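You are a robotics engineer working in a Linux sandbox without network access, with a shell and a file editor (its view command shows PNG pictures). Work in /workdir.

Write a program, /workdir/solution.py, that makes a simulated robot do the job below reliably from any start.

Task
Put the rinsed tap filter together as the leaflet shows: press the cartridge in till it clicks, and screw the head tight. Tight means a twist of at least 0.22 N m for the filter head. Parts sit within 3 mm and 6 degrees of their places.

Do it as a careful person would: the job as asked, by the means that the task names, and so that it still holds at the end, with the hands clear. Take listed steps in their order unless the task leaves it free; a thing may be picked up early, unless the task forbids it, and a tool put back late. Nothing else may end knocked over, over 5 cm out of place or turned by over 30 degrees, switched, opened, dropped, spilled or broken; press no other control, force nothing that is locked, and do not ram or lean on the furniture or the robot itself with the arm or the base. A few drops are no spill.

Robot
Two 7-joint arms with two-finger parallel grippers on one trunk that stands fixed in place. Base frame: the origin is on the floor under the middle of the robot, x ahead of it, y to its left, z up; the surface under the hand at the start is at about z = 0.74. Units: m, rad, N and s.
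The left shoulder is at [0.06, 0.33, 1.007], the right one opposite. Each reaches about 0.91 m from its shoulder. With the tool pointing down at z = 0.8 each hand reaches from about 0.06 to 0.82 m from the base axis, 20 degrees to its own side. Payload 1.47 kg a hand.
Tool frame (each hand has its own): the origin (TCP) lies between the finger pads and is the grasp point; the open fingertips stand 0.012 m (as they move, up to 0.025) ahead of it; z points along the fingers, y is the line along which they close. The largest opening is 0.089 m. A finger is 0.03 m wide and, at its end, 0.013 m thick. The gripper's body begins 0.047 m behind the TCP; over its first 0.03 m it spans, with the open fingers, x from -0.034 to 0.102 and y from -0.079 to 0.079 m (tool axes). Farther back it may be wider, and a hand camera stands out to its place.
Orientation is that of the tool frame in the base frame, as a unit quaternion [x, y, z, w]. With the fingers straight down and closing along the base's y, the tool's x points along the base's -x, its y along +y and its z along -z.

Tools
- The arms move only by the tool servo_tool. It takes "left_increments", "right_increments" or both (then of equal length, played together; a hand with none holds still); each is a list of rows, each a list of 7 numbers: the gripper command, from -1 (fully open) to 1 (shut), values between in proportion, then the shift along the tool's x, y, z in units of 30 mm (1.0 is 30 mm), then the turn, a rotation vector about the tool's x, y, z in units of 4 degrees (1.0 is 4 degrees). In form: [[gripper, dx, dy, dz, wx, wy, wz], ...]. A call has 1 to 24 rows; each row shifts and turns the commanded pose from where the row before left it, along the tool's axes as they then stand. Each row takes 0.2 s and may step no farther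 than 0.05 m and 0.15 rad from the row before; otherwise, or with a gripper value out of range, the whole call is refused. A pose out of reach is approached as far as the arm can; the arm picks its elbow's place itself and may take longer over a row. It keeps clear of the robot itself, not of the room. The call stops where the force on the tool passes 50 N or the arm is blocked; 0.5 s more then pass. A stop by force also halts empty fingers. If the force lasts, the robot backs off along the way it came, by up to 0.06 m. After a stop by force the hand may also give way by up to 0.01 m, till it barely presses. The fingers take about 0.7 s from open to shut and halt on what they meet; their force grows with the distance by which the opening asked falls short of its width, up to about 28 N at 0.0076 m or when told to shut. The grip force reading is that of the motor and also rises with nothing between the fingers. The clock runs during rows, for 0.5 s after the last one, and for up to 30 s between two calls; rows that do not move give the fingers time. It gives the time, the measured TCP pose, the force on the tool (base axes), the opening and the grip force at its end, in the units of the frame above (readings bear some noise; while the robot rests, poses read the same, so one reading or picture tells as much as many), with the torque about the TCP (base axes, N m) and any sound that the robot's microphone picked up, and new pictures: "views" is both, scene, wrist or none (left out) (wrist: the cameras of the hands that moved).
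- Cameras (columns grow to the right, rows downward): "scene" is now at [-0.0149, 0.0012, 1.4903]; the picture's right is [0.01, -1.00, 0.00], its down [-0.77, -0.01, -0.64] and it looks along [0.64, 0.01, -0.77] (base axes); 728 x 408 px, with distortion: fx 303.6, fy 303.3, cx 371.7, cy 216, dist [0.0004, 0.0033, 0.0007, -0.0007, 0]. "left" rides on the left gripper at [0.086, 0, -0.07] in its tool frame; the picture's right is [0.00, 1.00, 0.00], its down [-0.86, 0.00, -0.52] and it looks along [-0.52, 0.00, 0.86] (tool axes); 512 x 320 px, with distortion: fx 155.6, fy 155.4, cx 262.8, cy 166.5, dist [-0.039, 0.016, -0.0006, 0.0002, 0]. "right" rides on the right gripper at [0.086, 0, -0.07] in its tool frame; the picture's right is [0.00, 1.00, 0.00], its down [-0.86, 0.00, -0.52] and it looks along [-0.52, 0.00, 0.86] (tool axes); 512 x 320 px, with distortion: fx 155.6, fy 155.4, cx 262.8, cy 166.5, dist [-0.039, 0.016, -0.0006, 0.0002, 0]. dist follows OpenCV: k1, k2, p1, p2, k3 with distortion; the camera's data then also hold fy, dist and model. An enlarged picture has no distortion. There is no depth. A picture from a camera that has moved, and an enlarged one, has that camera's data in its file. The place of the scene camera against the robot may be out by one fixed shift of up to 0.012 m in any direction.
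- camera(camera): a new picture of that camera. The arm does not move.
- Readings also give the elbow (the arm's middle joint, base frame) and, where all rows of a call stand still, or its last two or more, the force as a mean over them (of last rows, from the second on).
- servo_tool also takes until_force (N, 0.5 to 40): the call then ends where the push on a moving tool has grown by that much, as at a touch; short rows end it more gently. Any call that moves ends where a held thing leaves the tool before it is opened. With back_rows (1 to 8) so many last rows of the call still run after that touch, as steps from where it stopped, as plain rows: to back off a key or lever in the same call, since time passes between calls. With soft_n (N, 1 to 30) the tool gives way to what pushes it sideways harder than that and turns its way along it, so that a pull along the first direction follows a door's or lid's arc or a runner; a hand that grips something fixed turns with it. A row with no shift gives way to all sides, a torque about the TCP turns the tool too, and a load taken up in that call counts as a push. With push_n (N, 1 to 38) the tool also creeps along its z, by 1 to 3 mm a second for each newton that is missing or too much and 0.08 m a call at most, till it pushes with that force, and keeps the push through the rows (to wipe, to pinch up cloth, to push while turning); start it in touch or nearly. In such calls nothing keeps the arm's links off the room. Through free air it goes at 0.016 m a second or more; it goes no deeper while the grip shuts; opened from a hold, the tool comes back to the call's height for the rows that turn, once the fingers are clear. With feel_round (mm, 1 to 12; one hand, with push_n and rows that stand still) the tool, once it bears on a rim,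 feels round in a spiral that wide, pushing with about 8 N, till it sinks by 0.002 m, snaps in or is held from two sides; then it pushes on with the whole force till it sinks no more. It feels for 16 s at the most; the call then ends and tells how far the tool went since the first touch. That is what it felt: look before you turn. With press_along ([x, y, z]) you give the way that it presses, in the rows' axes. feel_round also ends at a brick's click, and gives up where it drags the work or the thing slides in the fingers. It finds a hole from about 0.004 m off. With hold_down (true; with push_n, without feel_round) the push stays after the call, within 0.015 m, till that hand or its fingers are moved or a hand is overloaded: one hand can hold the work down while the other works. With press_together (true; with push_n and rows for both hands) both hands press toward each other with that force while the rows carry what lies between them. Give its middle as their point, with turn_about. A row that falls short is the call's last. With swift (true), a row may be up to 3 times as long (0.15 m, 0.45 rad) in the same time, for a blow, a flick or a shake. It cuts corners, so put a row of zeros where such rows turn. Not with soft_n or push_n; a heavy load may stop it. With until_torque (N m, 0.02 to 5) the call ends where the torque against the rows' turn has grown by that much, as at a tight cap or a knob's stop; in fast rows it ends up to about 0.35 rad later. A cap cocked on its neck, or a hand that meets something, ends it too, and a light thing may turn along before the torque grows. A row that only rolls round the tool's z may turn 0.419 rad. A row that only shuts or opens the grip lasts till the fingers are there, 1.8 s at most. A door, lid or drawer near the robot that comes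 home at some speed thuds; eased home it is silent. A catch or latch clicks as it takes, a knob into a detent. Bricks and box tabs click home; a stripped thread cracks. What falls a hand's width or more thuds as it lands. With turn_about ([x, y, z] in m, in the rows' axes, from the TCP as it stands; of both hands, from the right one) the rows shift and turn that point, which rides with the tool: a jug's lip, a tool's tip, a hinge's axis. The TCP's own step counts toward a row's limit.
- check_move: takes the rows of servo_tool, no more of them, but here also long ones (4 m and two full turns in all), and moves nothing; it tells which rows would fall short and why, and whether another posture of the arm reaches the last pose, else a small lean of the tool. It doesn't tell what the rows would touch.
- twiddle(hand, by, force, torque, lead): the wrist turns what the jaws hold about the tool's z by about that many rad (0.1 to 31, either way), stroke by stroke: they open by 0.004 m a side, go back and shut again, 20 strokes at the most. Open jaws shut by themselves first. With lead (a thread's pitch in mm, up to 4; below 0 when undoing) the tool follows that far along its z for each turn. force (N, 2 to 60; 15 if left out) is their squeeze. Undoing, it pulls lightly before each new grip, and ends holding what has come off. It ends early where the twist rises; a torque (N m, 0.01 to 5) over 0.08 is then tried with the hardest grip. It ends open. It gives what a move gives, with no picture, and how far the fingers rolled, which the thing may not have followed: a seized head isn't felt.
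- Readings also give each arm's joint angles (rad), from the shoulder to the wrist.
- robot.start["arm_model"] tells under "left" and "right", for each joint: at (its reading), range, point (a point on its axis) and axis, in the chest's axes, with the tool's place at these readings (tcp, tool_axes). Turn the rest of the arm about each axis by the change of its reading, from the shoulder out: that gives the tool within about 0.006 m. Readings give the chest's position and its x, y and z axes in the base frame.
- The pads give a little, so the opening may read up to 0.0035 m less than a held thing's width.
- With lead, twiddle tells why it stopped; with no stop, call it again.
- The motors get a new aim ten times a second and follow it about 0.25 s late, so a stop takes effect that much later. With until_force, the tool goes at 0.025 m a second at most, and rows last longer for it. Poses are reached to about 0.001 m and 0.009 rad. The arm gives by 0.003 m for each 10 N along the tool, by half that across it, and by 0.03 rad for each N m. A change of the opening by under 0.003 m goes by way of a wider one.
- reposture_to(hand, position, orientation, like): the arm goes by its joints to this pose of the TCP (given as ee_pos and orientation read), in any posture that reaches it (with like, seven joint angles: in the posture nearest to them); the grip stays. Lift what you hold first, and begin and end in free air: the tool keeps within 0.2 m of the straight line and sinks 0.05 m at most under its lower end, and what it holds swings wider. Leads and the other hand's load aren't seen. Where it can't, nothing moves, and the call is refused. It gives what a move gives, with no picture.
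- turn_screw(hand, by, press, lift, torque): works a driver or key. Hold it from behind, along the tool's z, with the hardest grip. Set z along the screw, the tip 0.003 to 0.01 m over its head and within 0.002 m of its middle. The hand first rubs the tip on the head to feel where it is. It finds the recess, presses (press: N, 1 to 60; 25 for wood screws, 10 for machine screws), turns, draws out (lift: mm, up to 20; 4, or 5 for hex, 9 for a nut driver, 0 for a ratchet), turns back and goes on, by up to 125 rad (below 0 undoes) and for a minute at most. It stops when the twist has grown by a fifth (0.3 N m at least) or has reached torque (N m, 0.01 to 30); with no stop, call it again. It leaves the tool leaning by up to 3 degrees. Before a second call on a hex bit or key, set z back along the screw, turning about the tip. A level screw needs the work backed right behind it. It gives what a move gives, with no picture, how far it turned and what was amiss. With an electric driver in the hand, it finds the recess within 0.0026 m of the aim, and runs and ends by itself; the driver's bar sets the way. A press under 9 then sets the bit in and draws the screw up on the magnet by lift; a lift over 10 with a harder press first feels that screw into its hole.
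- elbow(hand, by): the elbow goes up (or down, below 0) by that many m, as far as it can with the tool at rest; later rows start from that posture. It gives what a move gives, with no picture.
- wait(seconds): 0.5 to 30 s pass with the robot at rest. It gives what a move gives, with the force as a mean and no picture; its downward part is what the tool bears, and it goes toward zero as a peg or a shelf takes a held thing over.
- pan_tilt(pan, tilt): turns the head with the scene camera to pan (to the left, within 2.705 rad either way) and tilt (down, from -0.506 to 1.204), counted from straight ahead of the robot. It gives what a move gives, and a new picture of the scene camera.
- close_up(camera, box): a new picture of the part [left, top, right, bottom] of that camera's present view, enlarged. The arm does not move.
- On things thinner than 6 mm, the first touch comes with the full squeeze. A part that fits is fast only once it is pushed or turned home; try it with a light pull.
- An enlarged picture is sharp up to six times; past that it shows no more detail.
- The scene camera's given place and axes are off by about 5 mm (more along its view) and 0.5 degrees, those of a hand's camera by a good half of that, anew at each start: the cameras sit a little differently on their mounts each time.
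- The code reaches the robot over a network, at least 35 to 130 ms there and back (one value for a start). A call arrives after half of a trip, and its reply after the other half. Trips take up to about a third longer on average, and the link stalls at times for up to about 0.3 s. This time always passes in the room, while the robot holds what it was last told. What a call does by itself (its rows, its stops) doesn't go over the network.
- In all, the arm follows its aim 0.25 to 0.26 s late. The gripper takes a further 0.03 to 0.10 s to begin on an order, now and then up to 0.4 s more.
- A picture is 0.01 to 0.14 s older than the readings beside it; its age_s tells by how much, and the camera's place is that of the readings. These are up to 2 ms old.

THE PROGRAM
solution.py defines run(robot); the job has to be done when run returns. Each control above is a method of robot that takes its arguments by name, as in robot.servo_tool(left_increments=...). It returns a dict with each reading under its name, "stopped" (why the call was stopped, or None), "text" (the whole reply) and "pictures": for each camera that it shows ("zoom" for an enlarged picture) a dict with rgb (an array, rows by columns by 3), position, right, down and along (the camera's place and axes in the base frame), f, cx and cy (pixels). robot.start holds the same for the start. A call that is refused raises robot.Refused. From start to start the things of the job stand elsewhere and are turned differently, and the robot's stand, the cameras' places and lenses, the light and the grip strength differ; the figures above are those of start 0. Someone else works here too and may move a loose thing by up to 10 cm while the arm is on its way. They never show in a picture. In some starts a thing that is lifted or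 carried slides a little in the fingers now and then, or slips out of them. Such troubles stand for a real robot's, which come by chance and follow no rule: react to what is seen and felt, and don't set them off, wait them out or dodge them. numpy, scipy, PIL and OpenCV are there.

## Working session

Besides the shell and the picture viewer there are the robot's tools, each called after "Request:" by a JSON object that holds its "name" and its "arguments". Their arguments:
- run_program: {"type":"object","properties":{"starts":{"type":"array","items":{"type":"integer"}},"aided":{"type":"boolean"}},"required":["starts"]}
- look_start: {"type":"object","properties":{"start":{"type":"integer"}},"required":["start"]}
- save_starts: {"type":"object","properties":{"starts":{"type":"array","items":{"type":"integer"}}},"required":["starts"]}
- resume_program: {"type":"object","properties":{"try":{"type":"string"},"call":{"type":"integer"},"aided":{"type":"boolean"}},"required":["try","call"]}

Start 0 reads:
time: 0.0
left_ee_pos: [0.3794, 0.0962, 1.0988]
left_orientation: [0.0, 1.0, 0.0, 0.0]
left_force: [0.0, -0.1, -0.2]
left_moment: [-0.04, 0.02, -0.05]
left_opening: 0.089
left_grip_force: 0.0
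left_joint angles: [0.874, -0.281, -0.204, 1.946, -0.056, 1.471, -2.457]
left_elbow: [0.047, 0.3594, 1.3043]
right_ee_pos: [0.346, -0.1833, 1.1141]
right_orientation: [0.0, 1.0, 0.0, 0.0]
right_force: [0.5, 0.6, 1.5]
right_moment: [-0.02, 0.0, -0.04]
right_opening: 0.0889
right_grip_force: 0.0
right_joint angles: [1.044, -0.572, -0.393, 2.091, -0.208, 1.587, -2.435]
right_elbow: [0.019, -0.4405, 1.2788]
chest position: [-0.0, -0.0001, 1.0069]
chest axes: [[1.0, -0.0002, 0.0], [0.0002, 1.0, 0.0], [0.0, 0.0, 1.0]]
head pan, tilt: [0.014, 0.873]
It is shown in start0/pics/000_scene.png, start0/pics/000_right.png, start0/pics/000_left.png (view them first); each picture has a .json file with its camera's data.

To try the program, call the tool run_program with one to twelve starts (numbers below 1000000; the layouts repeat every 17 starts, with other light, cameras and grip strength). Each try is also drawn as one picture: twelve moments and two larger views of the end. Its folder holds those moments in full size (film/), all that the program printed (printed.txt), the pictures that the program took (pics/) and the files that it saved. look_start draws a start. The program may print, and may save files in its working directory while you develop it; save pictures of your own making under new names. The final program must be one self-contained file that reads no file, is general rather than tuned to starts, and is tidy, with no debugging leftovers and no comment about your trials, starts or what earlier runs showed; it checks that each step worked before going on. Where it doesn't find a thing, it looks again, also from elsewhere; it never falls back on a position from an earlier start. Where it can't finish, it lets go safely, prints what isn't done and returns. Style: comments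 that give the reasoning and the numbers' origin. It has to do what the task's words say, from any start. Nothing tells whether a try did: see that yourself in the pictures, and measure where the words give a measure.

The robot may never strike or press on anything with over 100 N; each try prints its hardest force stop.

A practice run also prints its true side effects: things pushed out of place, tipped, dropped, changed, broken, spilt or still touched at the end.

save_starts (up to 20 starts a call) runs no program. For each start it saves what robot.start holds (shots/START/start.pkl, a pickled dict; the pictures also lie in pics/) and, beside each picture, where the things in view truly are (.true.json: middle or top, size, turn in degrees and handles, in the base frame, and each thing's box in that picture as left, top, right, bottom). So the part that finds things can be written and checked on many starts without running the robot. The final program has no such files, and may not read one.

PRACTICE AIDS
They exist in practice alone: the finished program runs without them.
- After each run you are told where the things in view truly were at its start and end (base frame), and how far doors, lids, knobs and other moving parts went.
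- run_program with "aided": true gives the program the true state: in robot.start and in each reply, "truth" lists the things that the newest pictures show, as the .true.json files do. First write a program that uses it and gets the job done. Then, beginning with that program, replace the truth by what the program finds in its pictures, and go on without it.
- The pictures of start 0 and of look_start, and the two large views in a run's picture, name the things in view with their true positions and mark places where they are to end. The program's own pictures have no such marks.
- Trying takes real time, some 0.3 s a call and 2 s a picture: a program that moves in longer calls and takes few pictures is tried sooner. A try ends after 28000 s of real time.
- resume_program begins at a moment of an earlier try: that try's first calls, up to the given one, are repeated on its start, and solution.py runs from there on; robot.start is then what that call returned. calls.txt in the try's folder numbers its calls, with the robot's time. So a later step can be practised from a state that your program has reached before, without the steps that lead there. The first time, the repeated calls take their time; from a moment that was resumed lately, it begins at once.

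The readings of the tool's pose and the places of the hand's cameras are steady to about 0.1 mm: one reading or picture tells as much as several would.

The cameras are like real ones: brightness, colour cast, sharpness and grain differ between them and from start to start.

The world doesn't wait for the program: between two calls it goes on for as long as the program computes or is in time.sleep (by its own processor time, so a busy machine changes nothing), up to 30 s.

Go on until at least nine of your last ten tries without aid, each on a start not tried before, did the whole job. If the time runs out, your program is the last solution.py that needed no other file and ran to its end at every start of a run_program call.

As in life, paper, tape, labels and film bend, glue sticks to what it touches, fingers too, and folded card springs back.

```bash
cd /workdir; ls -laR . | head -50; cat start0/pics/*.json; nproc; free -g; python3 -V; pip list 2>/dev/null | head -80
```

```text
.:
total 16
drwxr-xr-x  4 agent agent 4096 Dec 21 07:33 .
drwxr-xr-x 22 root  root  4096 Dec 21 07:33 ..
drwxr-xr-x  2 agent agent 4096 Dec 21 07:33 pics
drwxr-xr-x  3 agent agent 4096 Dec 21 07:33 start0

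./pics:
total 8
drwxr-xr-x 2 agent agent 4096 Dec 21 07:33 .
drwxr-xr-x 4 agent agent 4096 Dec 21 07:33 ..

./start0:
total 12
drwxr-xr-x 3 agent agent 4096 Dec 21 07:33 .
drwxr-xr-x 4 agent agent 4096 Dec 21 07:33 ..
drwxr-xr-x 2 agent agent 4096 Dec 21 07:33 pics

./start0/pics:
total 792
drwxr-xr-x 2 agent agent   4096 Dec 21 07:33 .
drwxr-xr-x 3 agent agent   4096 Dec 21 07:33 ..
-rw-r--r-- 1 agent agent    269 Jan  1  1970 000_left.json
-rw-r--r-- 1 agent agent 218452 Jan  1  1970 000_left.png
-rw-r--r-- 1 agent agent    274 Jan  1  1970 000_right.json
-rw-r--r-- 1 agent agent 196982 Jan  1  1970 000_right.png
-rw-r--r-- 1 agent agent    277 Jan  1  1970 000_scene.json
-rw-r--r-- 1 agent agent 365231 Jan  1  1970 000_scene.png
{"position": [0.293, 0.0955, 1.1681], "right": [-0.0009, 1.0, -0.0006], "down": [0.856, 0.0011, 0.517], "along": [0.517, -0.0001, -0.856], "f": 155.6, "cx": 262.8, "cy": 166.5, "fy": 155.4, "dist": [-0.039, 0.016, -0.0006, 0.0002, 0], "model": "radial", "age_s": 0.017}{"position": [0.2602, -0.1829, 1.1839], "right": [-0.0004, 1.0, -0.001], "down": [0.8559, 0.0009, 0.5172], "along": [0.5172, -0.0006, -0.8559], "f": 155.6, "cx": 262.8, "cy": 166.5, "fy": 155.4, "dist": [-0.039, 0.016, -0.0006, 0.0002, 0], "model": "radial", "age_s": 0.029}{"position": [-0.0149, 0.0012, 1.4903], "right": [0.0133, -0.9999, 0.0], "down": [-0.7654, -0.0102, -0.6434], "along": [0.6434, 0.0085, -0.7655], "f": 303.6, "cx": 371.7, "cy": 216.0, "fy": 303.3, "dist": [0.0004, 0.0033, 0.0007, -0.0007, 0], "model": "radial", "age_s": 0.032}2
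               total        used        free      shared  buff/cache   available
Mem:               3           0           3           0           0           3
Swap:              0           0           0
Python 3.13.15
```

View /workdir/start0/pics/000_scene.png

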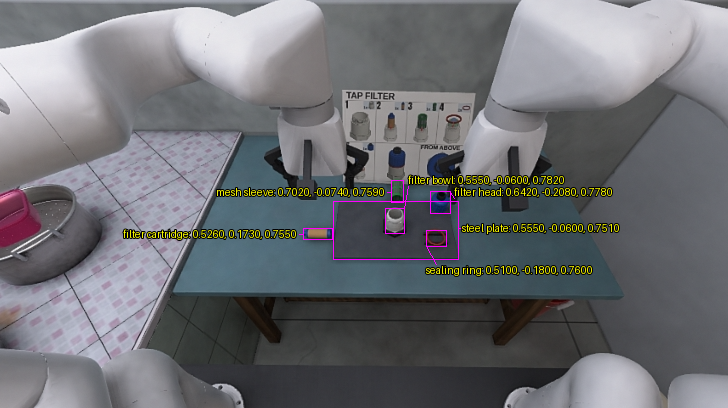

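View /workdir/start0/pics/000_right.png

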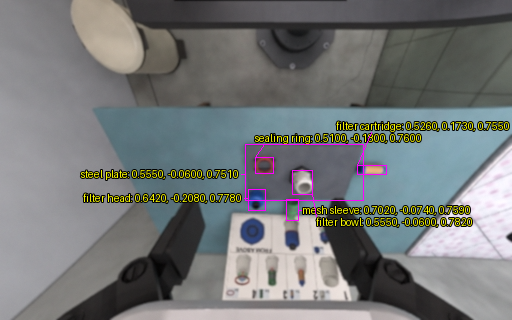

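View /workdir/start0/pics/000_left.png

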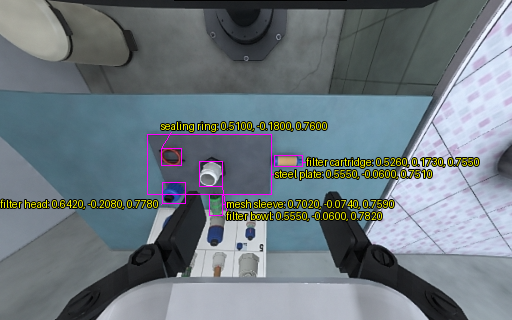

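Request:
{"name": "save_starts", "arguments": {"starts": [0,1,2,3,4,5,6,7,8,9,10,11,12,13,14,15,16]}}

```text
shots/0: start.pkl, pics/000_scene.true.json, pics/000_right.true.json, pics/000_left.true.json
shots/1: start.pkl, pics/000_scene.true.json, pics/000_right.true.json, pics/000_left.true.json
shots/2: start.pkl, pics/000_scene.true.json, pics/000_right.true.json, pics/000_left.true.json
shots/3: start.pkl, pics/000_scene.true.json, pics/000_right.true.json, pics/000_left.true.json
shots/4: start.pkl, pics/000_scene.true.json, pics/000_right.true.json, pics/000_left.true.json
shots/5: start.pkl, pics/000_scene.true.json, pics/000_right.true.json, pics/000_left.true.json
shots/6: start.pkl, pics/000_scene.true.json, pics/000_right.true.json, pics/000_left.true.json
shots/7: start.pkl, pics/000_scene.true.json, pics/000_right.true.json, pics/000_left.true.json
shots/8: start.pkl, pics/000_scene.true.json, pics/000_right.true.json, pics/000_left.true.json
shots/9: start.pkl, pics/000_scene.true.json, pics/000_right.true.json, pics/000_left.true.json
shots/10: start.pkl, pics/000_scene.true.json, pics/000_right.true.json, pics/000_left.true.json
shots/11: start.pkl, pics/000_scene.true.json, pics/000_right.true.json, pics/000_left.true.json
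shots/12: start.pkl, pics/000_scene.true.json, pics/000_right.true.json, pics/000_left.true.json
shots/13: start.pkl, pics/000_scene.true.json, pics/000_right.true.json, pics/000_left.true.json
shots/14: start.pkl, pics/000_scene.true.json, pics/000_right.true.json, pics/000_left.true.json
shots/15: start.pkl, pics/000_scene.true.json, pics/000_right.true.json, pics/000_left.true.json
shots/16: start.pkl, pics/000_scene.true.json, pics/000_right.true.json, pics/000_left.true.json
```

```bash
cd /workdir; python3 -c "
import numpy, scipy, cv2, PIL
print(numpy.__version__, scipy.__version__, cv2.__version__, PIL.__version__)
try:
    import matplotlib; print(matplotlib.__version__)
except Exception as e: print(e)
"; ls -R shots | head -40
```

```text
2.3.5 1.16.1 4.12.0 12.3.0
No module named 'matplotlib'
shots:
0
1
10
11
12
13
14
15
16
2
3
4
5
6
7
8
9

shots/0:
pics
start.pkl

shots/0/pics:
000_left.json
000_left.png
000_left.true.json
000_right.json
000_right.png
000_right.true.json
000_scene.json
000_scene.png
000_scene.true.json

shots/1:
pics
start.pkl

shots/1/pics:
000_left.json
```

```bash
cd /workdir; cat shots/0/pics/000_scene.true.json; echo; python3 -c "
import pickle, json
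s=pickle.load(open('shots/0/start.pkl','rb'))
for k,v in s.items():
    if k=='pictures':
        for c,p in v.items(): print(c,{a:(b if a!='rgb' else b.shape) for a,b in p.items()})
    else: print(k,':',v)
"
```

```text
{"time_s": 0.0, "things": [{"name": "mesh sleeve", "centre": [0.702, -0.074, 0.759], "size": [0.039, 0.039, 0.072], "yaw": -92.0, "tilt": 90, "foot_top_z": [0.736, 0.782], "box": [391, 180, 403, 202]}, {"name": "sealing ring", "centre": [0.51, -0.18, 0.76], "size": [0.057, 0.057, 0.004], "yaw": -90.0, "tilt": 0, "foot_top_z": [0.758, 0.762], "box": [426, 230, 446, 246]}, {"name": "filter cartridge", "centre": [0.526, 0.173, 0.755], "size": [0.03, 0.03, 0.083], "yaw": -1.0, "tilt": 90, "foot_top_z": [0.736, 0.774], "box": [303, 228, 332, 239]}, {"name": "filter head", "centre": [0.642, -0.208, 0.778], "size": [0.057, 0.057, 0.056], "yaw": 6.0, "tilt": 0, "foot_top_z": [0.75, 0.806], "box": [430, 191, 450, 213]}, {"name": "filter bowl", "centre": [0.555, -0.06, 0.782], "size": [0.054, 0.062, 0.064], "yaw": -90.0, "tilt": 0, "foot_top_z": [0.75, 0.814], "box": [385, 208, 404, 233]}, {"name": "steel plate", "centre": [0.555, -0.06, 0.751], "size": [0.36, 0.22, 0.022], "yaw": -90.0, "tilt": 0, "foot_top_z": [0.74, 0.762], "box": [333, 201, 458, 259]}]}
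stopped : None
text : time: 0.0
left_ee_pos: [0.3794, 0.0962, 1.0988]
left_orientation: [0.0, 1.0, 0.0, 0.0]
left_force: [0.0, -0.1, -0.2]
left_moment: [-0.04, 0.02, -0.05]
left_opening: 0.089
left_grip_force: 0.0
left_joint angles: [0.874, -0.281, -0.204, 1.946, -0.056, 1.471, -2.457]
left_elbow: [0.047, 0.3594, 1.3043]
right_ee_pos: [0.346, -0.1833, 1.1141]
right_orientation: [0.0, 1.0, 0.0, 0.0]
right_force: [0.5, 0.6, 1.5]
right_moment: [-0.02, 0.0, -0.04]
right_opening: 0.0889
right_grip_force: 0.0
right_joint angles: [1.044, -0.572, -0.393, 2.091, -0.208, 1.587, -2.435]
right_elbow: [0.019, -0.4405, 1.2788]
chest position: [-0.0, -0.0001, 1.0069]
chest axes: [[1.0, -0.0002, 0.0], [0.0002, 1.0, 0.0], [0.0, 0.0, 1.0]]
head pan, tilt: [0.014, 0.873]
time : 0.0
left_ee_pos : [0.3794, 0.0962, 1.0988]
left_orientation : [0.0, 1.0, 0.0, 0.0]
left_force : [0.0, -0.1, -0.2]
left_moment : [-0.04, 0.02, -0.05]
left_opening : 0.089
left_grip_force : 0.0
left_joint angles : [0.874, -0.281, -0.204, 1.946, -0.056, 1.471, -2.457]
left_elbow : [0.047, 0.3594, 1.3043]
right_ee_pos : [0.346, -0.1833, 1.1141]
right_orientation : [0.0, 1.0, 0.0, 0.0]
right_force : [0.5, 0.6, 1.5]
right_moment : [-0.02, 0.0, -0.04]
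right_opening : 0.0889
right_grip_force : 0.0
right_joint angles : [1.044, -0.572, -0.393, 2.091, -0.208, 1.587, -2.435]
right_elbow : [0.019, -0.4405, 1.2788]
chest position : [-0.0, -0.0001, 1.0069]
chest axes : [[1.0, -0.0002, 0.0], [0.0002, 1.0, 0.0], [0.0, 0.0, 1.0]]
head pan, tilt : [0.014, 0.873]
scene {'position': array([-1.4900e-02,  1.2000e-03,  1.4903e+00]), 'right': array([ 0.0133, -0.9999,  0.    ]), 'down': array([-0.7654, -0.0102, -0.6434]), 'along': array([ 0.6434,  0.0085, -0.7655]), 'f': 303.6, 'cx': 371.7, 'cy': 216.0, 'fy': 303.3, 'dist': array([ 0.0004,  0.0033,  0.0007, -0.0007,  0.    ]), 'model': 'radial', 'age_s': 0.032, 'rgb': (408, 728, 3)}
right {'position': array([ 0.2602, -0.1829,  1.1839]), 'right': array([-4.e-04,  1.e+00, -1.e-03]), 'down': array([0.8559, 0.0009, 0.5172]), 'along': array([ 5.172e-01, -6.000e-04, -8.559e-01]), 'f': 155.6, 'cx': 262.8, 'cy': 166.5, 'fy': 155.4, 'dist': array([-0.039 ,  0.016 , -0.0006,  0.0002,  0.    ]), 'model': 'radial', 'age_s': 0.029, 'rgb': (320, 512, 3)}
left {'position': array([0.293 , 0.0955, 1.1681]), 'right': array([-9.e-04,  1.e+00, -6.e-04]), 'down': array([0.856 , 0.0011, 0.517 ]), 'along': array([ 5.17e-01, -1.00e-04, -8.56e-01]), 'f': 155.6, 'cx': 262.8, 'cy': 166.5, 'fy': 155.4, 'dist': array([-0.039 ,  0.016 , -0.0006,  0.0002,  0.    ]), 'model': 'radial', 'age_s': 0.017, 'rgb': (320, 512, 3)}
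arm_model : {'left': {'at': [0.87424, -0.2803, -0.20333, 1.94534, -0.05655, 1.47131, -2.4576], 'range': [[-3.05433, 3.05433], [-2.02458, 2.05949], [-3.05433, 3.05433], [-0.05236, 3.15905], [-3.05433, 3.05433], [-1.65806, 3.10669], [-3.05433, 3.05433]], 'point': [[0.06, 0.33, 0.0], [0.06, 0.33, 0.0], [0.008, 0.3922, 0.2816], [0.0478, 0.3611, 0.2958], [0.3207, 0.1442, 0.3387], [0.3207, 0.1442, 0.3387], [0.3796, 0.0962, 0.2417]], 'axis': [[0.0, 0.0, -1.0], [0.767, 0.6416, 0.0], [0.1775, -0.2122, -0.961], [0.6267, 0.7773, -0.0559], [-0.7711, 0.6289, 0.0994], [0.632, 0.775, 0.0004], [-0.0002, -0.0003, 1.0]], 'slides': [False, False, False, False, False, False, False], 'tcp': [0.3796, 0.0962, 0.0919], 'tool_axes': [[-1.0, 0.0001, -0.0002], [0.0001, 1.0, 0.0003], [0.0002, 0.0003, -1.0]]}, 'right': {'at': [1.04441, -0.57177, -0.39218, 2.09056, -0.20822, 1.5872, -2.43526], 'range': [[-3.05433, 3.05433], [-2.02458, 2.05949], [-3.05433, 3.05433], [-0.05236, 3.15905], [-3.05433, 3.05433], [-1.65806, 3.10669], [-3.05433, 3.05433]], 'point': [[0.06, -0.33, 0.0], [0.06, -0.33, 0.0], [-0.0197, -0.4671, 0.2464], [0.0182, -0.4419, 0.2727], [0.2882, -0.2326, 0.3541], [0.2882, -0.2326, 0.3541], [0.346, -0.1833, 0.2571]], 'axis': [[0.0, 0.0, 1.0], [-0.8646, 0.5024, 0.0], [-0.2718, -0.4678, 0.841], [-0.6375, 0.7422, 0.2068], [0.7607, 0.6489, 0.0164], [-0.649, 0.7608, 0.0], [0.0, 0.0, -1.0]], 'slides': [False, False, False, False, False, False, False], 'tcp': [0.346, -0.1833, 0.1073], 'tool_axes': [[-1.0, 0.0002, 0.0], [0.0002, 1.0, 0.0], [0.0, 0.0, -1.0]]}}
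```

```bash
cd /workdir; python3 -c "
import cv2, numpy as np
ims=[cv2.imread(f'shots/{i}/pics/000_scene.png') for i in range(17)]
for k in range(0,17,6):
    sub=ims[k:k+6]
    while len(sub)<6: sub.append(np.zeros_like(ims[0]))
    cv2.imwrite(f'pics/m{k}.png',np.vstack([np.hstack(sub[j:j+2]) for j in (0,2,4)]))
"
```

```text
(no output)
```

View /workdir/pics/m0.png

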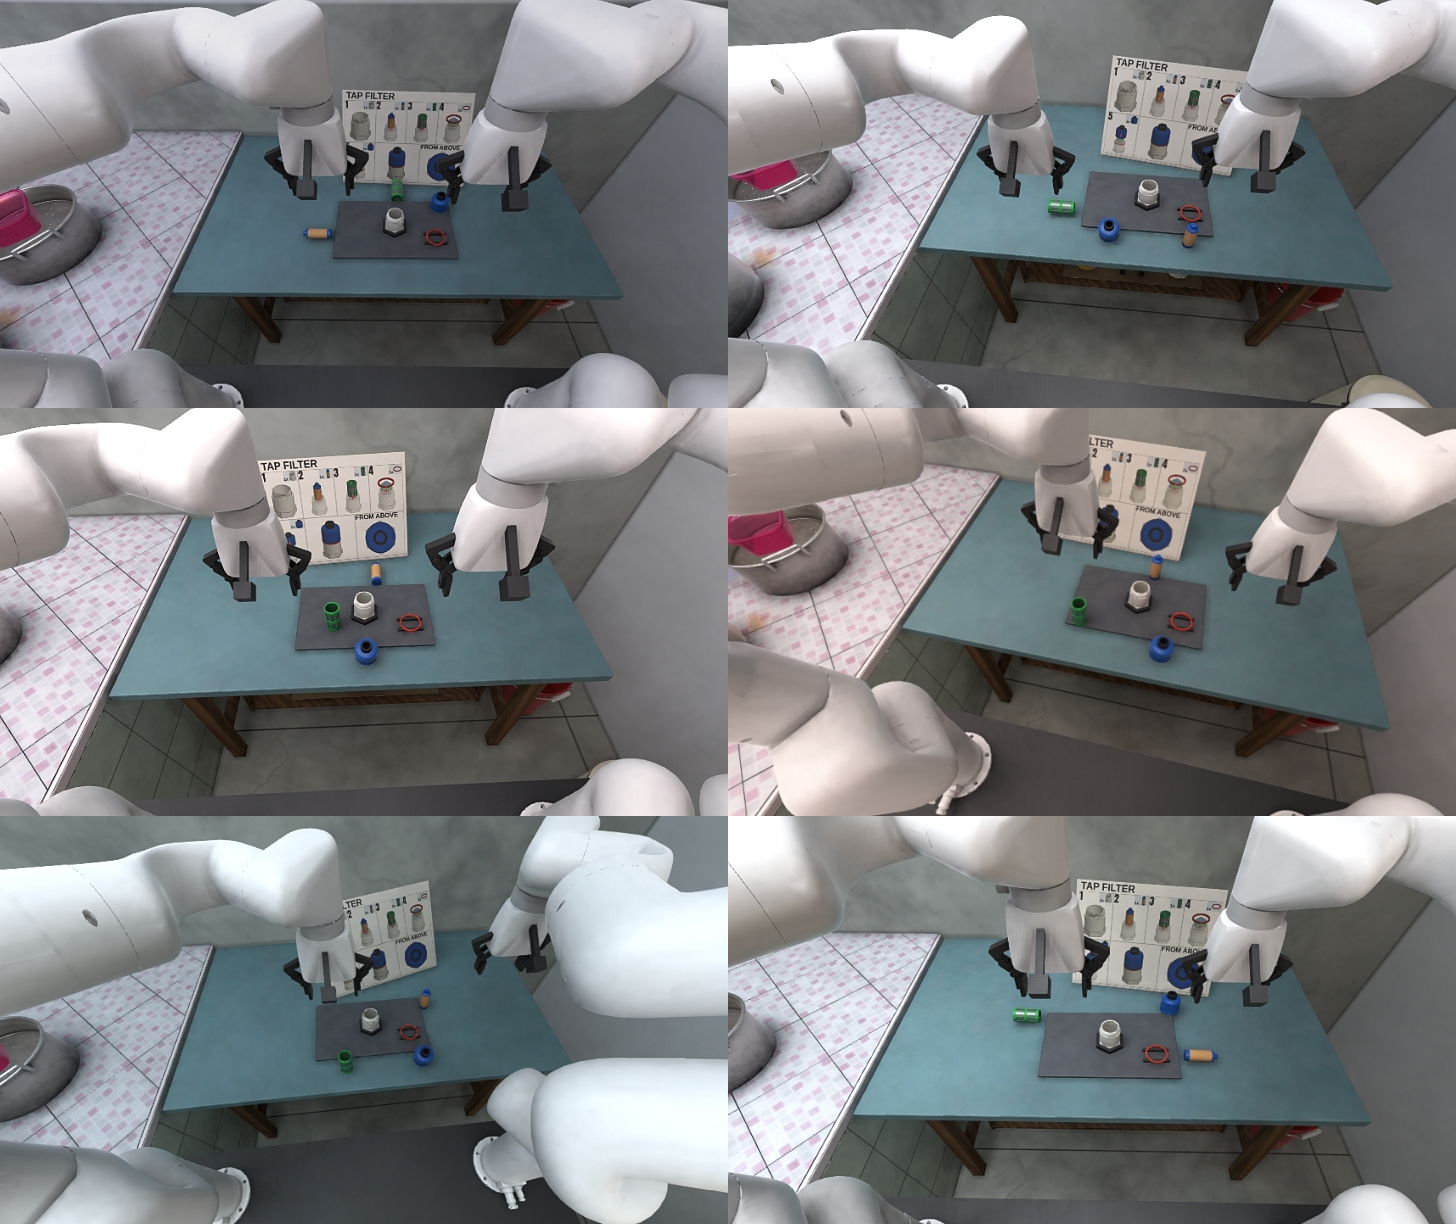

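View /workdir/pics/m6.png

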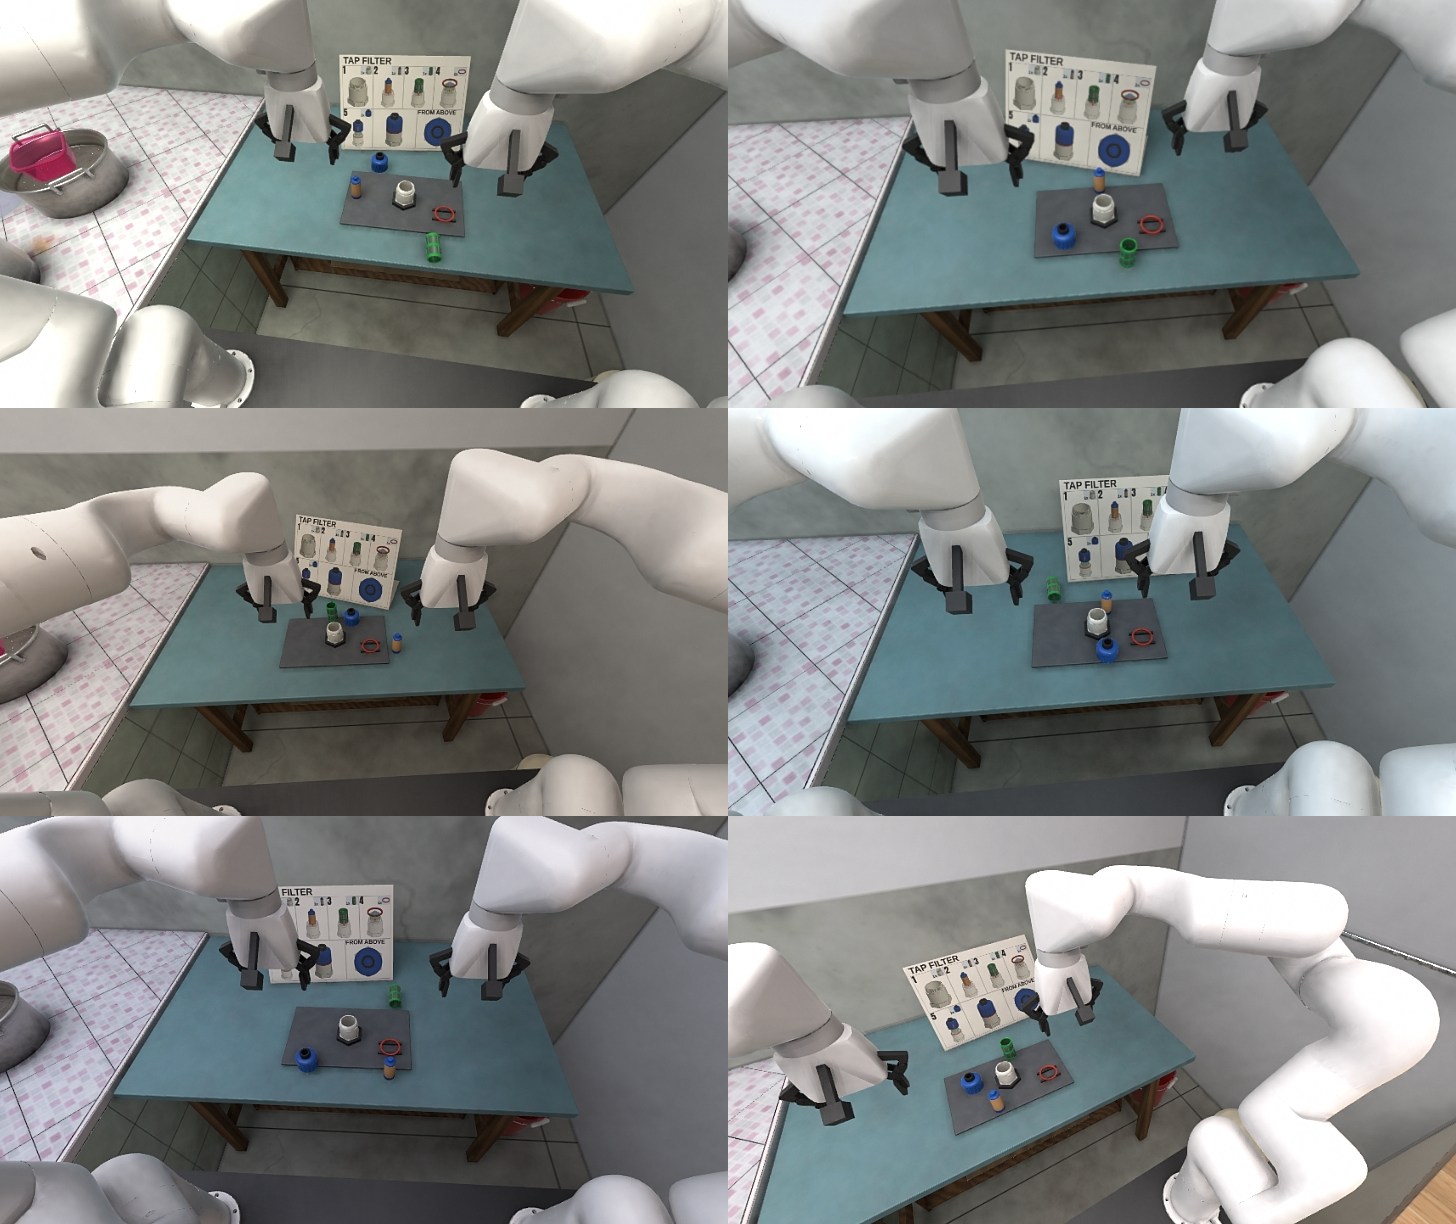

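View /workdir/pics/m12.png

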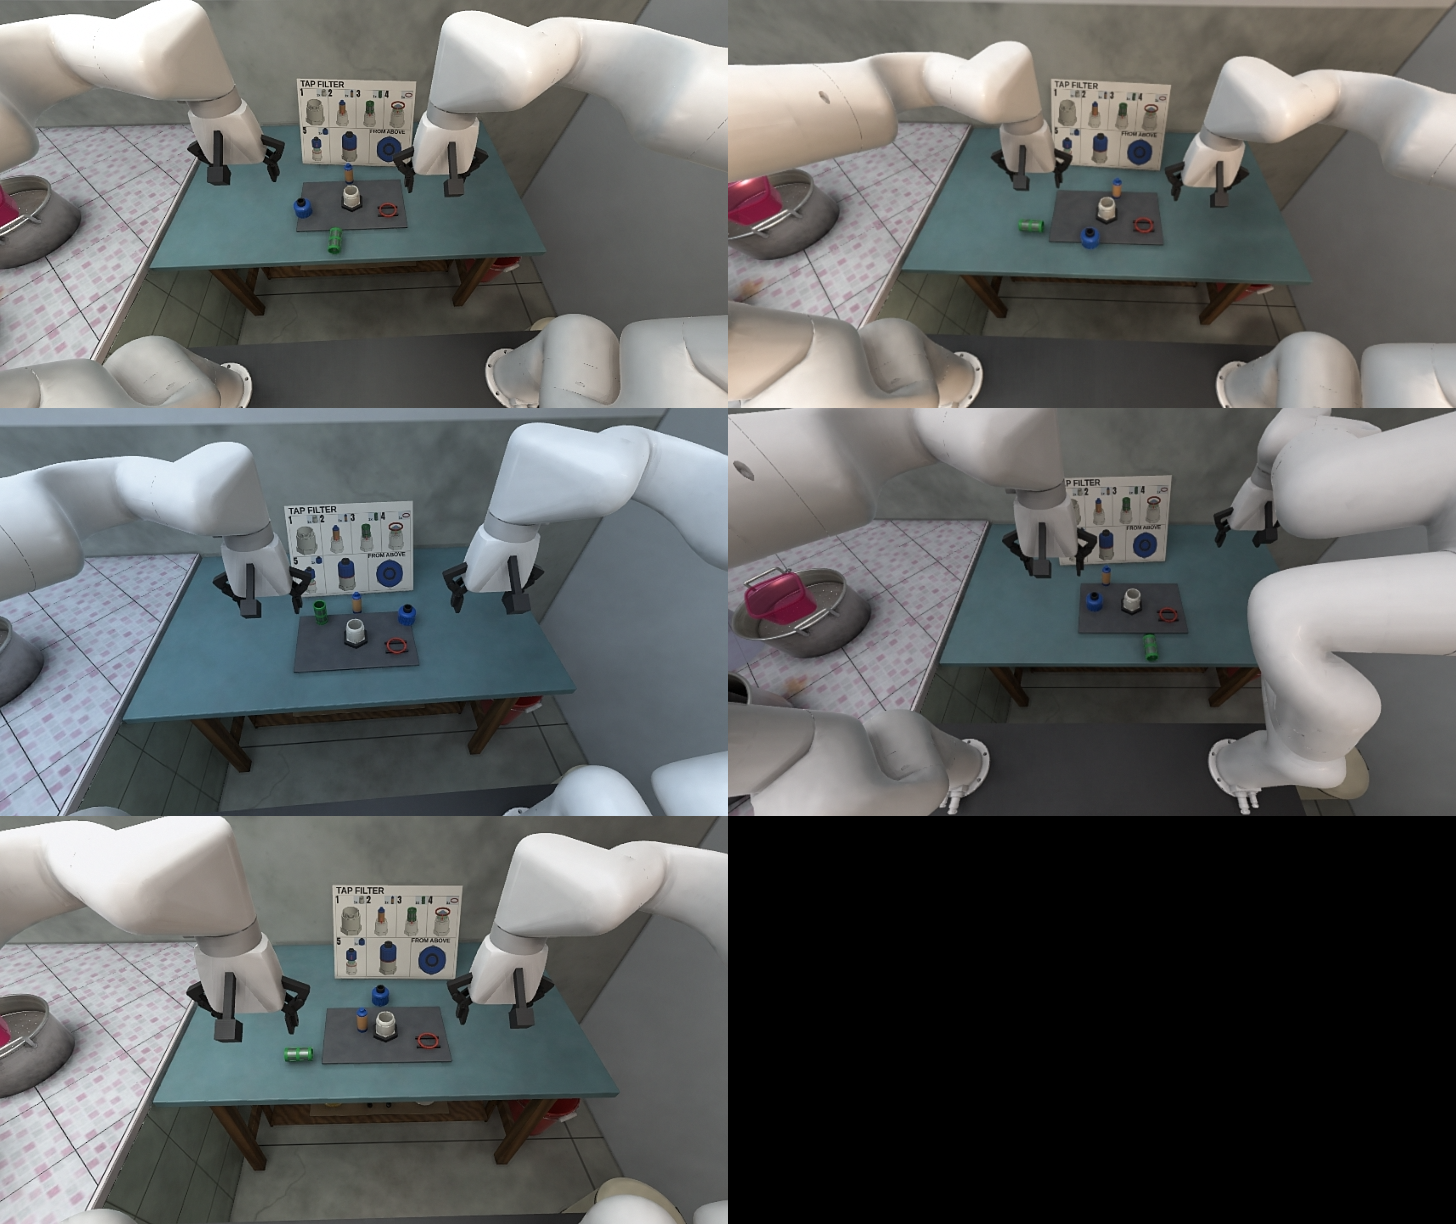

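```bash
cd /workdir; python3 -c "
import json,pickle
for i in range(17):
    th={}
    for c in ('scene','left','right'):
        for t in json.load(open(f'shots/{i}/pics/000_{c}.true.json'))['things']: th[t['name']]=t
    s=pickle.load(open(f'shots/{i}/start.pkl','rb'))
    print(i, s['left_ee_pos'], s['right_ee_pos'], s['head pan, tilt'], s['chest position'])
    for n in sorted(th):
        t=th[n]; print('   ',n,t['centre'],t['size'],t['yaw'],t['tilt'],t['foot_top_z'])
"
```

```text
0 [0.3794, 0.0962, 1.0988] [0.346, -0.1833, 1.1141] [0.014, 0.873] [-0.0, -0.0001, 1.0069]
    filter bowl [0.555, -0.06, 0.782] [0.054, 0.062, 0.064] -90.0 0 [0.75, 0.814]
    filter cartridge [0.526, 0.173, 0.755] [0.03, 0.03, 0.083] -1.0 90 [0.736, 0.774]
    filter head [0.642, -0.208, 0.778] [0.057, 0.057, 0.056] 6.0 0 [0.75, 0.806]
    mesh sleeve [0.702, -0.074, 0.759] [0.039, 0.039, 0.072] -92.0 90 [0.736, 0.782]
    sealing ring [0.51, -0.18, 0.76] [0.057, 0.057, 0.004] -90.0 0 [0.758, 0.762]
    steel plate [0.555, -0.06, 0.751] [0.36, 0.22, 0.022] -90.0 0 [0.74, 0.762]
1 [0.4245, 0.184, 1.0271] [0.427, -0.1788, 1.0712] [0.101, 0.881] [0.0001, 0.0, 1.0069]
    filter bowl [0.655, -0.06, 0.782] [0.054, 0.062, 0.064] -90.0 0 [0.75, 0.814]
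    filter cartridge [0.519, -0.17, 0.781] [0.03, 0.03, 0.083] 2.0 0 [0.74, 0.823]
    filter head [0.524, 0.041, 0.774] [0.057, 0.057, 0.056] 141.0 13 [0.737, 0.81]
    mesh sleeve [0.599, 0.181, 0.759] [0.039, 0.039, 0.072] -179.0 90 [0.736, 0.782]
    sealing ring [0.61, -0.18, 0.76] [0.057, 0.057, 0.004] -90.0 0 [0.758, 0.762]
    steel plate [0.655, -0.06, 0.751] [0.36, 0.22, 0.022] -90.0 0 [0.74, 0.762]
2 [0.4331, 0.1635, 1.0345] [0.3502, -0.1755, 1.1098] [-0.04, 0.894] [-0.0, -0.0, 1.0071]
    filter bowl [0.605, -0.01, 0.782] [0.054, 0.062, 0.064] -90.0 0 [0.75, 0.814]
    filter cartridge [0.76, -0.051, 0.755] [0.03, 0.03, 0.083] -91.0 90 [0.737, 0.773]
    filter head [0.469, -0.011, 0.773] [0.057, 0.057, 0.056] 66.0 12 [0.738, 0.808]
    mesh sleeve [0.567, 0.072, 0.786] [0.039, 0.039, 0.072] 73.0 0 [0.75, 0.822]
    sealing ring [0.56, -0.13, 0.76] [0.057, 0.057, 0.004] -90.0 0 [0.758, 0.762]
    steel plate [0.605, -0.01, 0.751] [0.36, 0.22, 0.022] -90.0 0 [0.74, 0.762]
3 [0.4287, 0.1742, 1.0433] [0.4264, -0.1804, 1.0222] [0.218, 0.965] [-0.0001, 0.0, 1.0071]
    filter bowl [0.555, 0.04, 0.782] [0.054, 0.062, 0.064] -90.0 0 [0.75, 0.814]
    filter cartridge [0.661, 0.01, 0.791] [0.03, 0.03, 0.083] 138.0 0 [0.75, 0.833]
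    filter head [0.416, -0.039, 0.768] [0.057, 0.057, 0.056] -60.0 0 [0.74, 0.796]
    mesh sleeve [0.462, 0.182, 0.786] [0.039, 0.039, 0.072] 161.0 0 [0.75, 0.822]
    sealing ring [0.51, -0.08, 0.76] [0.057, 0.057, 0.004] -90.0 0 [0.758, 0.762]
    steel plate [0.555, 0.04, 0.751] [0.36, 0.22, 0.022] -90.0 0 [0.74, 0.762]
4 [0.3904, 0.0305, 1.0522] [0.4239, -0.3503, 1.053] [-0.103, 0.965] [-0.0, 0.0, 1.007]
    filter bowl [0.505, -0.06, 0.782] [0.054, 0.062, 0.064] -90.0 0 [0.75, 0.814]
    filter cartridge [0.578, -0.255, 0.781] [0.03, 0.03, 0.083] 66.0 0 [0.74, 0.823]
    filter head [0.366, -0.205, 0.773] [0.057, 0.057, 0.056] -61.0 11 [0.738, 0.808]
    mesh sleeve [0.364, 0.027, 0.776] [0.039, 0.039, 0.072] 29.0 0 [0.74, 0.812]
    sealing ring [0.46, -0.18, 0.76] [0.057, 0.057, 0.004] -90.0 0 [0.758, 0.762]
    steel plate [0.505, -0.06, 0.751] [0.36, 0.22, 0.022] -90.0 0 [0.74, 0.762]
5 [0.3829, 0.0824, 1.1087] [0.4158, -0.2035, 1.0648] [0.023, 0.873] [0.0, 0.0002, 1.0072]
    filter bowl [0.555, -0.01, 0.782] [0.054, 0.062, 0.064] -90.0 0 [0.75, 0.814]
    filter cartridge [0.511, -0.246, 0.755] [0.03, 0.03, 0.083] -2.0 90 [0.733, 0.776]
    filter head [0.689, -0.186, 0.773] [0.057, 0.057, 0.056] 32.0 11 [0.738, 0.809]
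    mesh sleeve [0.642, 0.224, 0.759] [0.039, 0.039, 0.072] 177.0 90 [0.736, 0.782]
    sealing ring [0.51, -0.13, 0.76] [0.057, 0.057, 0.004] -90.0 0 [0.758, 0.762]
    steel plate [0.555, -0.01, 0.751] [0.36, 0.22, 0.022] -90.0 0 [0.74, 0.762]
6 [0.4222, 0.1897, 1.0715] [0.3685, -0.1322, 1.0977] [0.124, 0.925] [0.0001, -0.0001, 1.0069]
    filter bowl [0.605, -0.01, 0.782] [0.054, 0.062, 0.064] -90.0 0 [0.75, 0.814]
    filter cartridge [0.605, 0.138, 0.791] [0.03, 0.03, 0.083] 91.0 0 [0.75, 0.833]
    filter head [0.753, 0.083, 0.768] [0.057, 0.057, 0.056] 169.0 0 [0.74, 0.796]
    mesh sleeve [0.44, -0.1, 0.759] [0.039, 0.039, 0.072] 95.0 90 [0.736, 0.782]
    sealing ring [0.56, -0.13, 0.76] [0.057, 0.057, 0.004] -90.0 0 [0.758, 0.762]
    steel plate [0.605, -0.01, 0.751] [0.36, 0.22, 0.022] -90.0 0 [0.74, 0.762]
7 [0.3665, 0.138, 1.1078] [0.4514, -0.2295, 1.0722] [-0.089, 0.908] [0.0, -0.0001, 1.007]
    filter bowl [0.555, -0.06, 0.782] [0.054, 0.062, 0.064] -90.0 0 [0.75, 0.814]
    filter cartridge [0.651, -0.057, 0.791] [0.03, 0.03, 0.083] 34.0 0 [0.75, 0.833]
    filter head [0.488, 0.044, 0.778] [0.057, 0.057, 0.056] 68.0 0 [0.75, 0.806]
    mesh sleeve [0.42, -0.106, 0.776] [0.039, 0.039, 0.072] -42.0 0 [0.74, 0.812]
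    sealing ring [0.51, -0.18, 0.76] [0.057, 0.057, 0.004] -90.0 0 [0.758, 0.762]
    steel plate [0.555, -0.06, 0.751] [0.36, 0.22, 0.022] -90.0 0 [0.74, 0.762]
8 [0.4329, 0.1634, 1.06] [0.3565, -0.1626, 1.1077] [-0.047, 0.831] [0.0, -0.0, 1.007]
    filter bowl [0.605, 0.09, 0.782] [0.054, 0.062, 0.064] -90.0 0 [0.75, 0.814]
    filter cartridge [0.553, -0.119, 0.781] [0.03, 0.03, 0.083] 13.0 0 [0.74, 0.823]
    filter head [0.69, 0.033, 0.778] [0.057, 0.057, 0.056] 86.0 0 [0.75, 0.806]
    mesh sleeve [0.703, 0.104, 0.786] [0.039, 0.039, 0.072] 164.0 0 [0.75, 0.822]
    sealing ring [0.56, -0.03, 0.76] [0.057, 0.057, 0.004] -90.0 0 [0.758, 0.762]
    steel plate [0.605, 0.09, 0.751] [0.36, 0.22, 0.022] -90.0 0 [0.74, 0.762]
9 [0.3661, 0.1389, 1.0951] [0.355, -0.1653, 1.1079] [-0.086, 0.888] [-0.0001, -0.0, 1.007]
    filter bowl [0.555, -0.06, 0.782] [0.054, 0.062, 0.064] -90.0 0 [0.75, 0.814]
    filter cartridge [0.619, -0.092, 0.791] [0.03, 0.03, 0.083] 13.0 0 [0.75, 0.833]
    filter head [0.468, -0.079, 0.778] [0.057, 0.057, 0.056] -158.0 0 [0.75, 0.806]
    mesh sleeve [0.717, 0.062, 0.759] [0.039, 0.039, 0.072] -85.0 90 [0.736, 0.782]
    sealing ring [0.51, -0.18, 0.76] [0.057, 0.057, 0.004] -90.0 0 [0.758, 0.762]
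    steel plate [0.555, -0.06, 0.751] [0.36, 0.22, 0.022] -90.0 0 [0.74, 0.762]
10 [0.4208, 0.1929, 1.0827] [0.4313, -0.1683, 1.0673] [0.047, 0.901] [-0.0001, -0.0001, 1.007]
    filter bowl [0.555, 0.09, 0.782] [0.054, 0.062, 0.064] -90.0 0 [0.75, 0.814]
    filter cartridge [0.429, -0.029, 0.781] [0.03, 0.03, 0.083] 73.0 0 [0.74, 0.823]
    filter head [0.45, 0.195, 0.778] [0.057, 0.057, 0.056] -83.0 0 [0.75, 0.806]
    mesh sleeve [0.717, -0.044, 0.759] [0.039, 0.039, 0.072] -88.0 90 [0.733, 0.786]
    sealing ring [0.51, -0.03, 0.76] [0.057, 0.057, 0.004] -90.0 0 [0.758, 0.762]
    steel plate [0.555, 0.09, 0.751] [0.36, 0.22, 0.022] -90.0 0 [0.74, 0.762]
11 [0.4321, 0.1657, 1.0533] [0.4127, -0.2091, 1.0852] [-0.511, 0.764] [0.0001, 0.0001, 1.0071]
    filter bowl [0.605, -0.06, 0.782] [0.054, 0.062, 0.064] -90.0 0 [0.75, 0.814]
    filter cartridge [0.516, -0.009, 0.791] [0.03, 0.03, 0.083] -127.0 0 [0.75, 0.833]
    filter head [0.631, 0.04, 0.778] [0.057, 0.057, 0.056] 125.0 0 [0.75, 0.806]
    mesh sleeve [0.699, -0.095, 0.786] [0.039, 0.039, 0.072] -136.0 0 [0.75, 0.822]
    sealing ring [0.56, -0.18, 0.76] [0.057, 0.057, 0.004] -90.0 0 [0.758, 0.762]
    steel plate [0.605, -0.06, 0.751] [0.36, 0.22, 0.022] -90.0 0 [0.74, 0.762]
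12 [0.4022, 0.2286, 1.0889] [0.3653, -0.1409, 1.083] [-0.052, 0.916] [0.0, -0.0001, 1.0069]
    filter bowl [0.605, 0.04, 0.782] [0.054, 0.062, 0.064] -90.0 0 [0.75, 0.814]
    filter cartridge [0.711, 0.049, 0.791] [0.03, 0.03, 0.083] -140.0 0 [0.75, 0.833]
    filter head [0.574, 0.202, 0.778] [0.057, 0.057, 0.056] 81.0 0 [0.75, 0.806]
    mesh sleeve [0.447, 0.092, 0.759] [0.039, 0.039, 0.072] -93.0 90 [0.732, 0.786]
    sealing ring [0.56, -0.08, 0.76] [0.057, 0.057, 0.004] -90.0 0 [0.758, 0.762]
    steel plate [0.605, 0.04, 0.751] [0.36, 0.22, 0.022] -90.0 0 [0.74, 0.762]
13 [0.4358, 0.1553, 1.0255] [0.4116, -0.2109, 1.0196] [0.03, 0.915] [0.0001, -0.0, 1.007]
    filter bowl [0.555, -0.01, 0.782] [0.054, 0.062, 0.064] -90.0 0 [0.75, 0.814]
    filter cartridge [0.642, -0.043, 0.791] [0.03, 0.03, 0.083] -84.0 0 [0.75, 0.833]
    filter head [0.448, 0.039, 0.778] [0.057, 0.057, 0.056] 31.0 0 [0.75, 0.806]
    mesh sleeve [0.495, 0.23, 0.759] [0.039, 0.039, 0.072] 178.0 90 [0.732, 0.786]
    sealing ring [0.51, -0.13, 0.76] [0.057, 0.057, 0.004] -90.0 0 [0.758, 0.762]
    steel plate [0.555, -0.01, 0.751] [0.36, 0.22, 0.022] -90.0 0 [0.74, 0.762]
14 [0.438, 0.1494, 1.0608] [0.3909, -0.2478, 1.0889] [-0.072, 0.827] [-0.0001, 0.0002, 1.007]
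    filter bowl [0.605, -0.01, 0.782] [0.054, 0.062, 0.064] -90.0 0 [0.75, 0.814]
    filter cartridge [0.733, -0.02, 0.781] [0.03, 0.03, 0.083] 160.0 0 [0.74, 0.823]
    filter head [0.675, -0.178, 0.778] [0.057, 0.057, 0.056] -77.0 0 [0.75, 0.806]
    mesh sleeve [0.689, 0.096, 0.786] [0.039, 0.039, 0.072] -115.0 0 [0.75, 0.822]
    sealing ring [0.56, -0.13, 0.76] [0.057, 0.057, 0.004] -90.0 0 [0.758, 0.762]
    steel plate [0.605, -0.01, 0.751] [0.36, 0.22, 0.022] -90.0 0 [0.74, 0.762]
15 [0.3809, 0.0906, 1.0946] [0.5425, -0.3558, 1.0369] [0.003, 0.969] [0.0, 0.0001, 1.0071]
    filter bowl [0.555, -0.11, 0.782] [0.054, 0.062, 0.064] -90.0 0 [0.75, 0.814]
    filter cartridge [0.663, -0.024, 0.791] [0.03, 0.03, 0.083] -60.0 0 [0.75, 0.833]
    filter head [0.558, 0.017, 0.778] [0.057, 0.057, 0.056] -56.0 0 [0.75, 0.806]
    mesh sleeve [0.384, -0.158, 0.759] [0.039, 0.039, 0.072] -88.0 90 [0.736, 0.782]
    sealing ring [0.51, -0.23, 0.76] [0.057, 0.057, 0.004] -90.0 0 [0.758, 0.762]
    steel plate [0.555, -0.11, 0.751] [0.36, 0.22, 0.022] -90.0 0 [0.74, 0.762]
16 [0.3568, 0.1613, 1.1049] [0.4054, -0.2229, 1.0678] [-0.03, 0.833] [-0.0, 0.0001, 1.007]
    filter bowl [0.655, -0.06, 0.782] [0.054, 0.062, 0.064] -90.0 0 [0.75, 0.814]
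    filter cartridge [0.67, 0.007, 0.791] [0.03, 0.03, 0.083] 81.0 0 [0.75, 0.833]
    filter head [0.806, -0.052, 0.768] [0.057, 0.057, 0.056] 46.0 0 [0.74, 0.796]
    mesh sleeve [0.571, 0.183, 0.759] [0.039, 0.039, 0.072] 1.0 90 [0.736, 0.782]
    sealing ring [0.61, -0.18, 0.76] [0.057, 0.057, 0.004] -90.0 0 [0.758, 0.762]
    steel plate [0.655, -0.06, 0.751] [0.36, 0.22, 0.022] -90.0 0 [0.74, 0.762]
```

```bash
cd /workdir; cat > base.py <<'EOF'
import numpy as np, cv2, math
from scipy.spatial.transform import Rotation as Rot

def DOWN(yaw=0.0):
    return Rot.from_euler('z', yaw).as_matrix() @ np.diag([-1., 1., -1.])

class Bot:
    def __init__(s, robot):
        s.r = robot; s.last = robot.start; s.grip = {'left': -1., 'right': -1.}
    def pose(s, h):
        return np.array(s.last[h + '_ee_pos']), Rot.from_quat(s.last[h + '_orientation']).as_matrix()
    def call(s, name, **k):
        out = getattr(s.r, name)(**k)
        if 'left_ee_pos' in out or 'right_ee_pos' in out:
            d = dict(s.last); d.update(out); s.last = d
        return out
    def rows(s, h, p1, R1, step=0.04, ang=0.12, p0=None, R0=None):
        if p0 is None: p0, R0 = s.pose(h)
        rv = Rot.from_matrix(R0.T @ R1).as_rotvec()
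        n = max(1, math.ceil(np.linalg.norm(p1 - p0) / step), math.ceil(np.linalg.norm(rv) / ang))
        out = []
        for i in range(n):
            R = R0 @ Rot.from_rotvec(rv * i / n).as_matrix()
            out.append([s.grip[h], *(R.T @ (p1 - p0) / n / 0.03), *(np.degrees(rv / n) / 4)])
        return [[float(x) for x in r] for r in out]
    def move(s, h, p, R=None, step=0.04, ang=0.12, **k):
        if R is None: R = s.pose(h)[1]
        rows = s.rows(h, np.array(p, float), R, step, ang)
        for i in range(0, len(rows), 24):
            out = s.call('servo_tool', **{h + '_increments': rows[i:i + 24]}, **k)
            if out['stopped']: print('STOP', out['stopped']); break
        return out

def project(pic, P):
    d = np.asarray(P, float) - pic['position']
    x = d @ pic['right'] / (d @ pic['along']); y = d @ pic['down'] / (d @ pic['along'])
    if pic.get('dist') is not None:
        k1, k2, p1, p2, k3 = pic['dist']; r2 = x * x + y * y
        f = 1 + k1 * r2 + k2 * r2 ** 2 + k3 * r2 ** 3
        x, y = x * f + 2 * p1 * x * y + p2 * (r2 + 2 * x * x), y * f + p1 * (r2 + 2 * y * y) + 2 * p2 * x * y
    return np.stack([pic['cx'] + pic['f'] * x, pic['cy'] + pic.get('fy', pic['f']) * y], -1)
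EOF
cat > probe1.py <<'EOF'
def run(robot):
    b = Bot(robot)
    T = {t['name']: t for t in robot.start['truth']} if isinstance(robot.start['truth'], list) else robot.start['truth']
    print(T)
    b.move('left', [0.35, 0.35, 1.05]); out = b.move('right', [0.35, -0.40, 1.05])
    print(out['text'])
    o = b.call('camera', camera='scene'); pic = o['pictures']['scene']
    print(o['text'])
    o = b.call('close_up', camera='scene', box=[335, 85, 480, 190]); print(o['text']); print({k: v for k, v in o['pictures']['zoom'].items() if k != 'rgb'}, o['pictures']['zoom']['rgb'].shape)
    for box in ([338, 95, 410, 145], [405, 95, 477, 145], [338, 138, 410, 188], [405, 138, 477, 188]):
        b.call('close_up', camera='scene', box=box)
    for n in T:
        if n == 'steel plate': continue
        u, v = project(pic, T[n]['centre'])
        o = b.call('close_up', camera='scene', box=[int(u - 30), int(v - 22), int(u + 30), int(v + 22)])
        print(n, o['pictures']['zoom']['rgb'].shape, o['pictures']['zoom']['f'])
EOF
cat base.py probe1.py > solution.py
```

```text
(no output)
```

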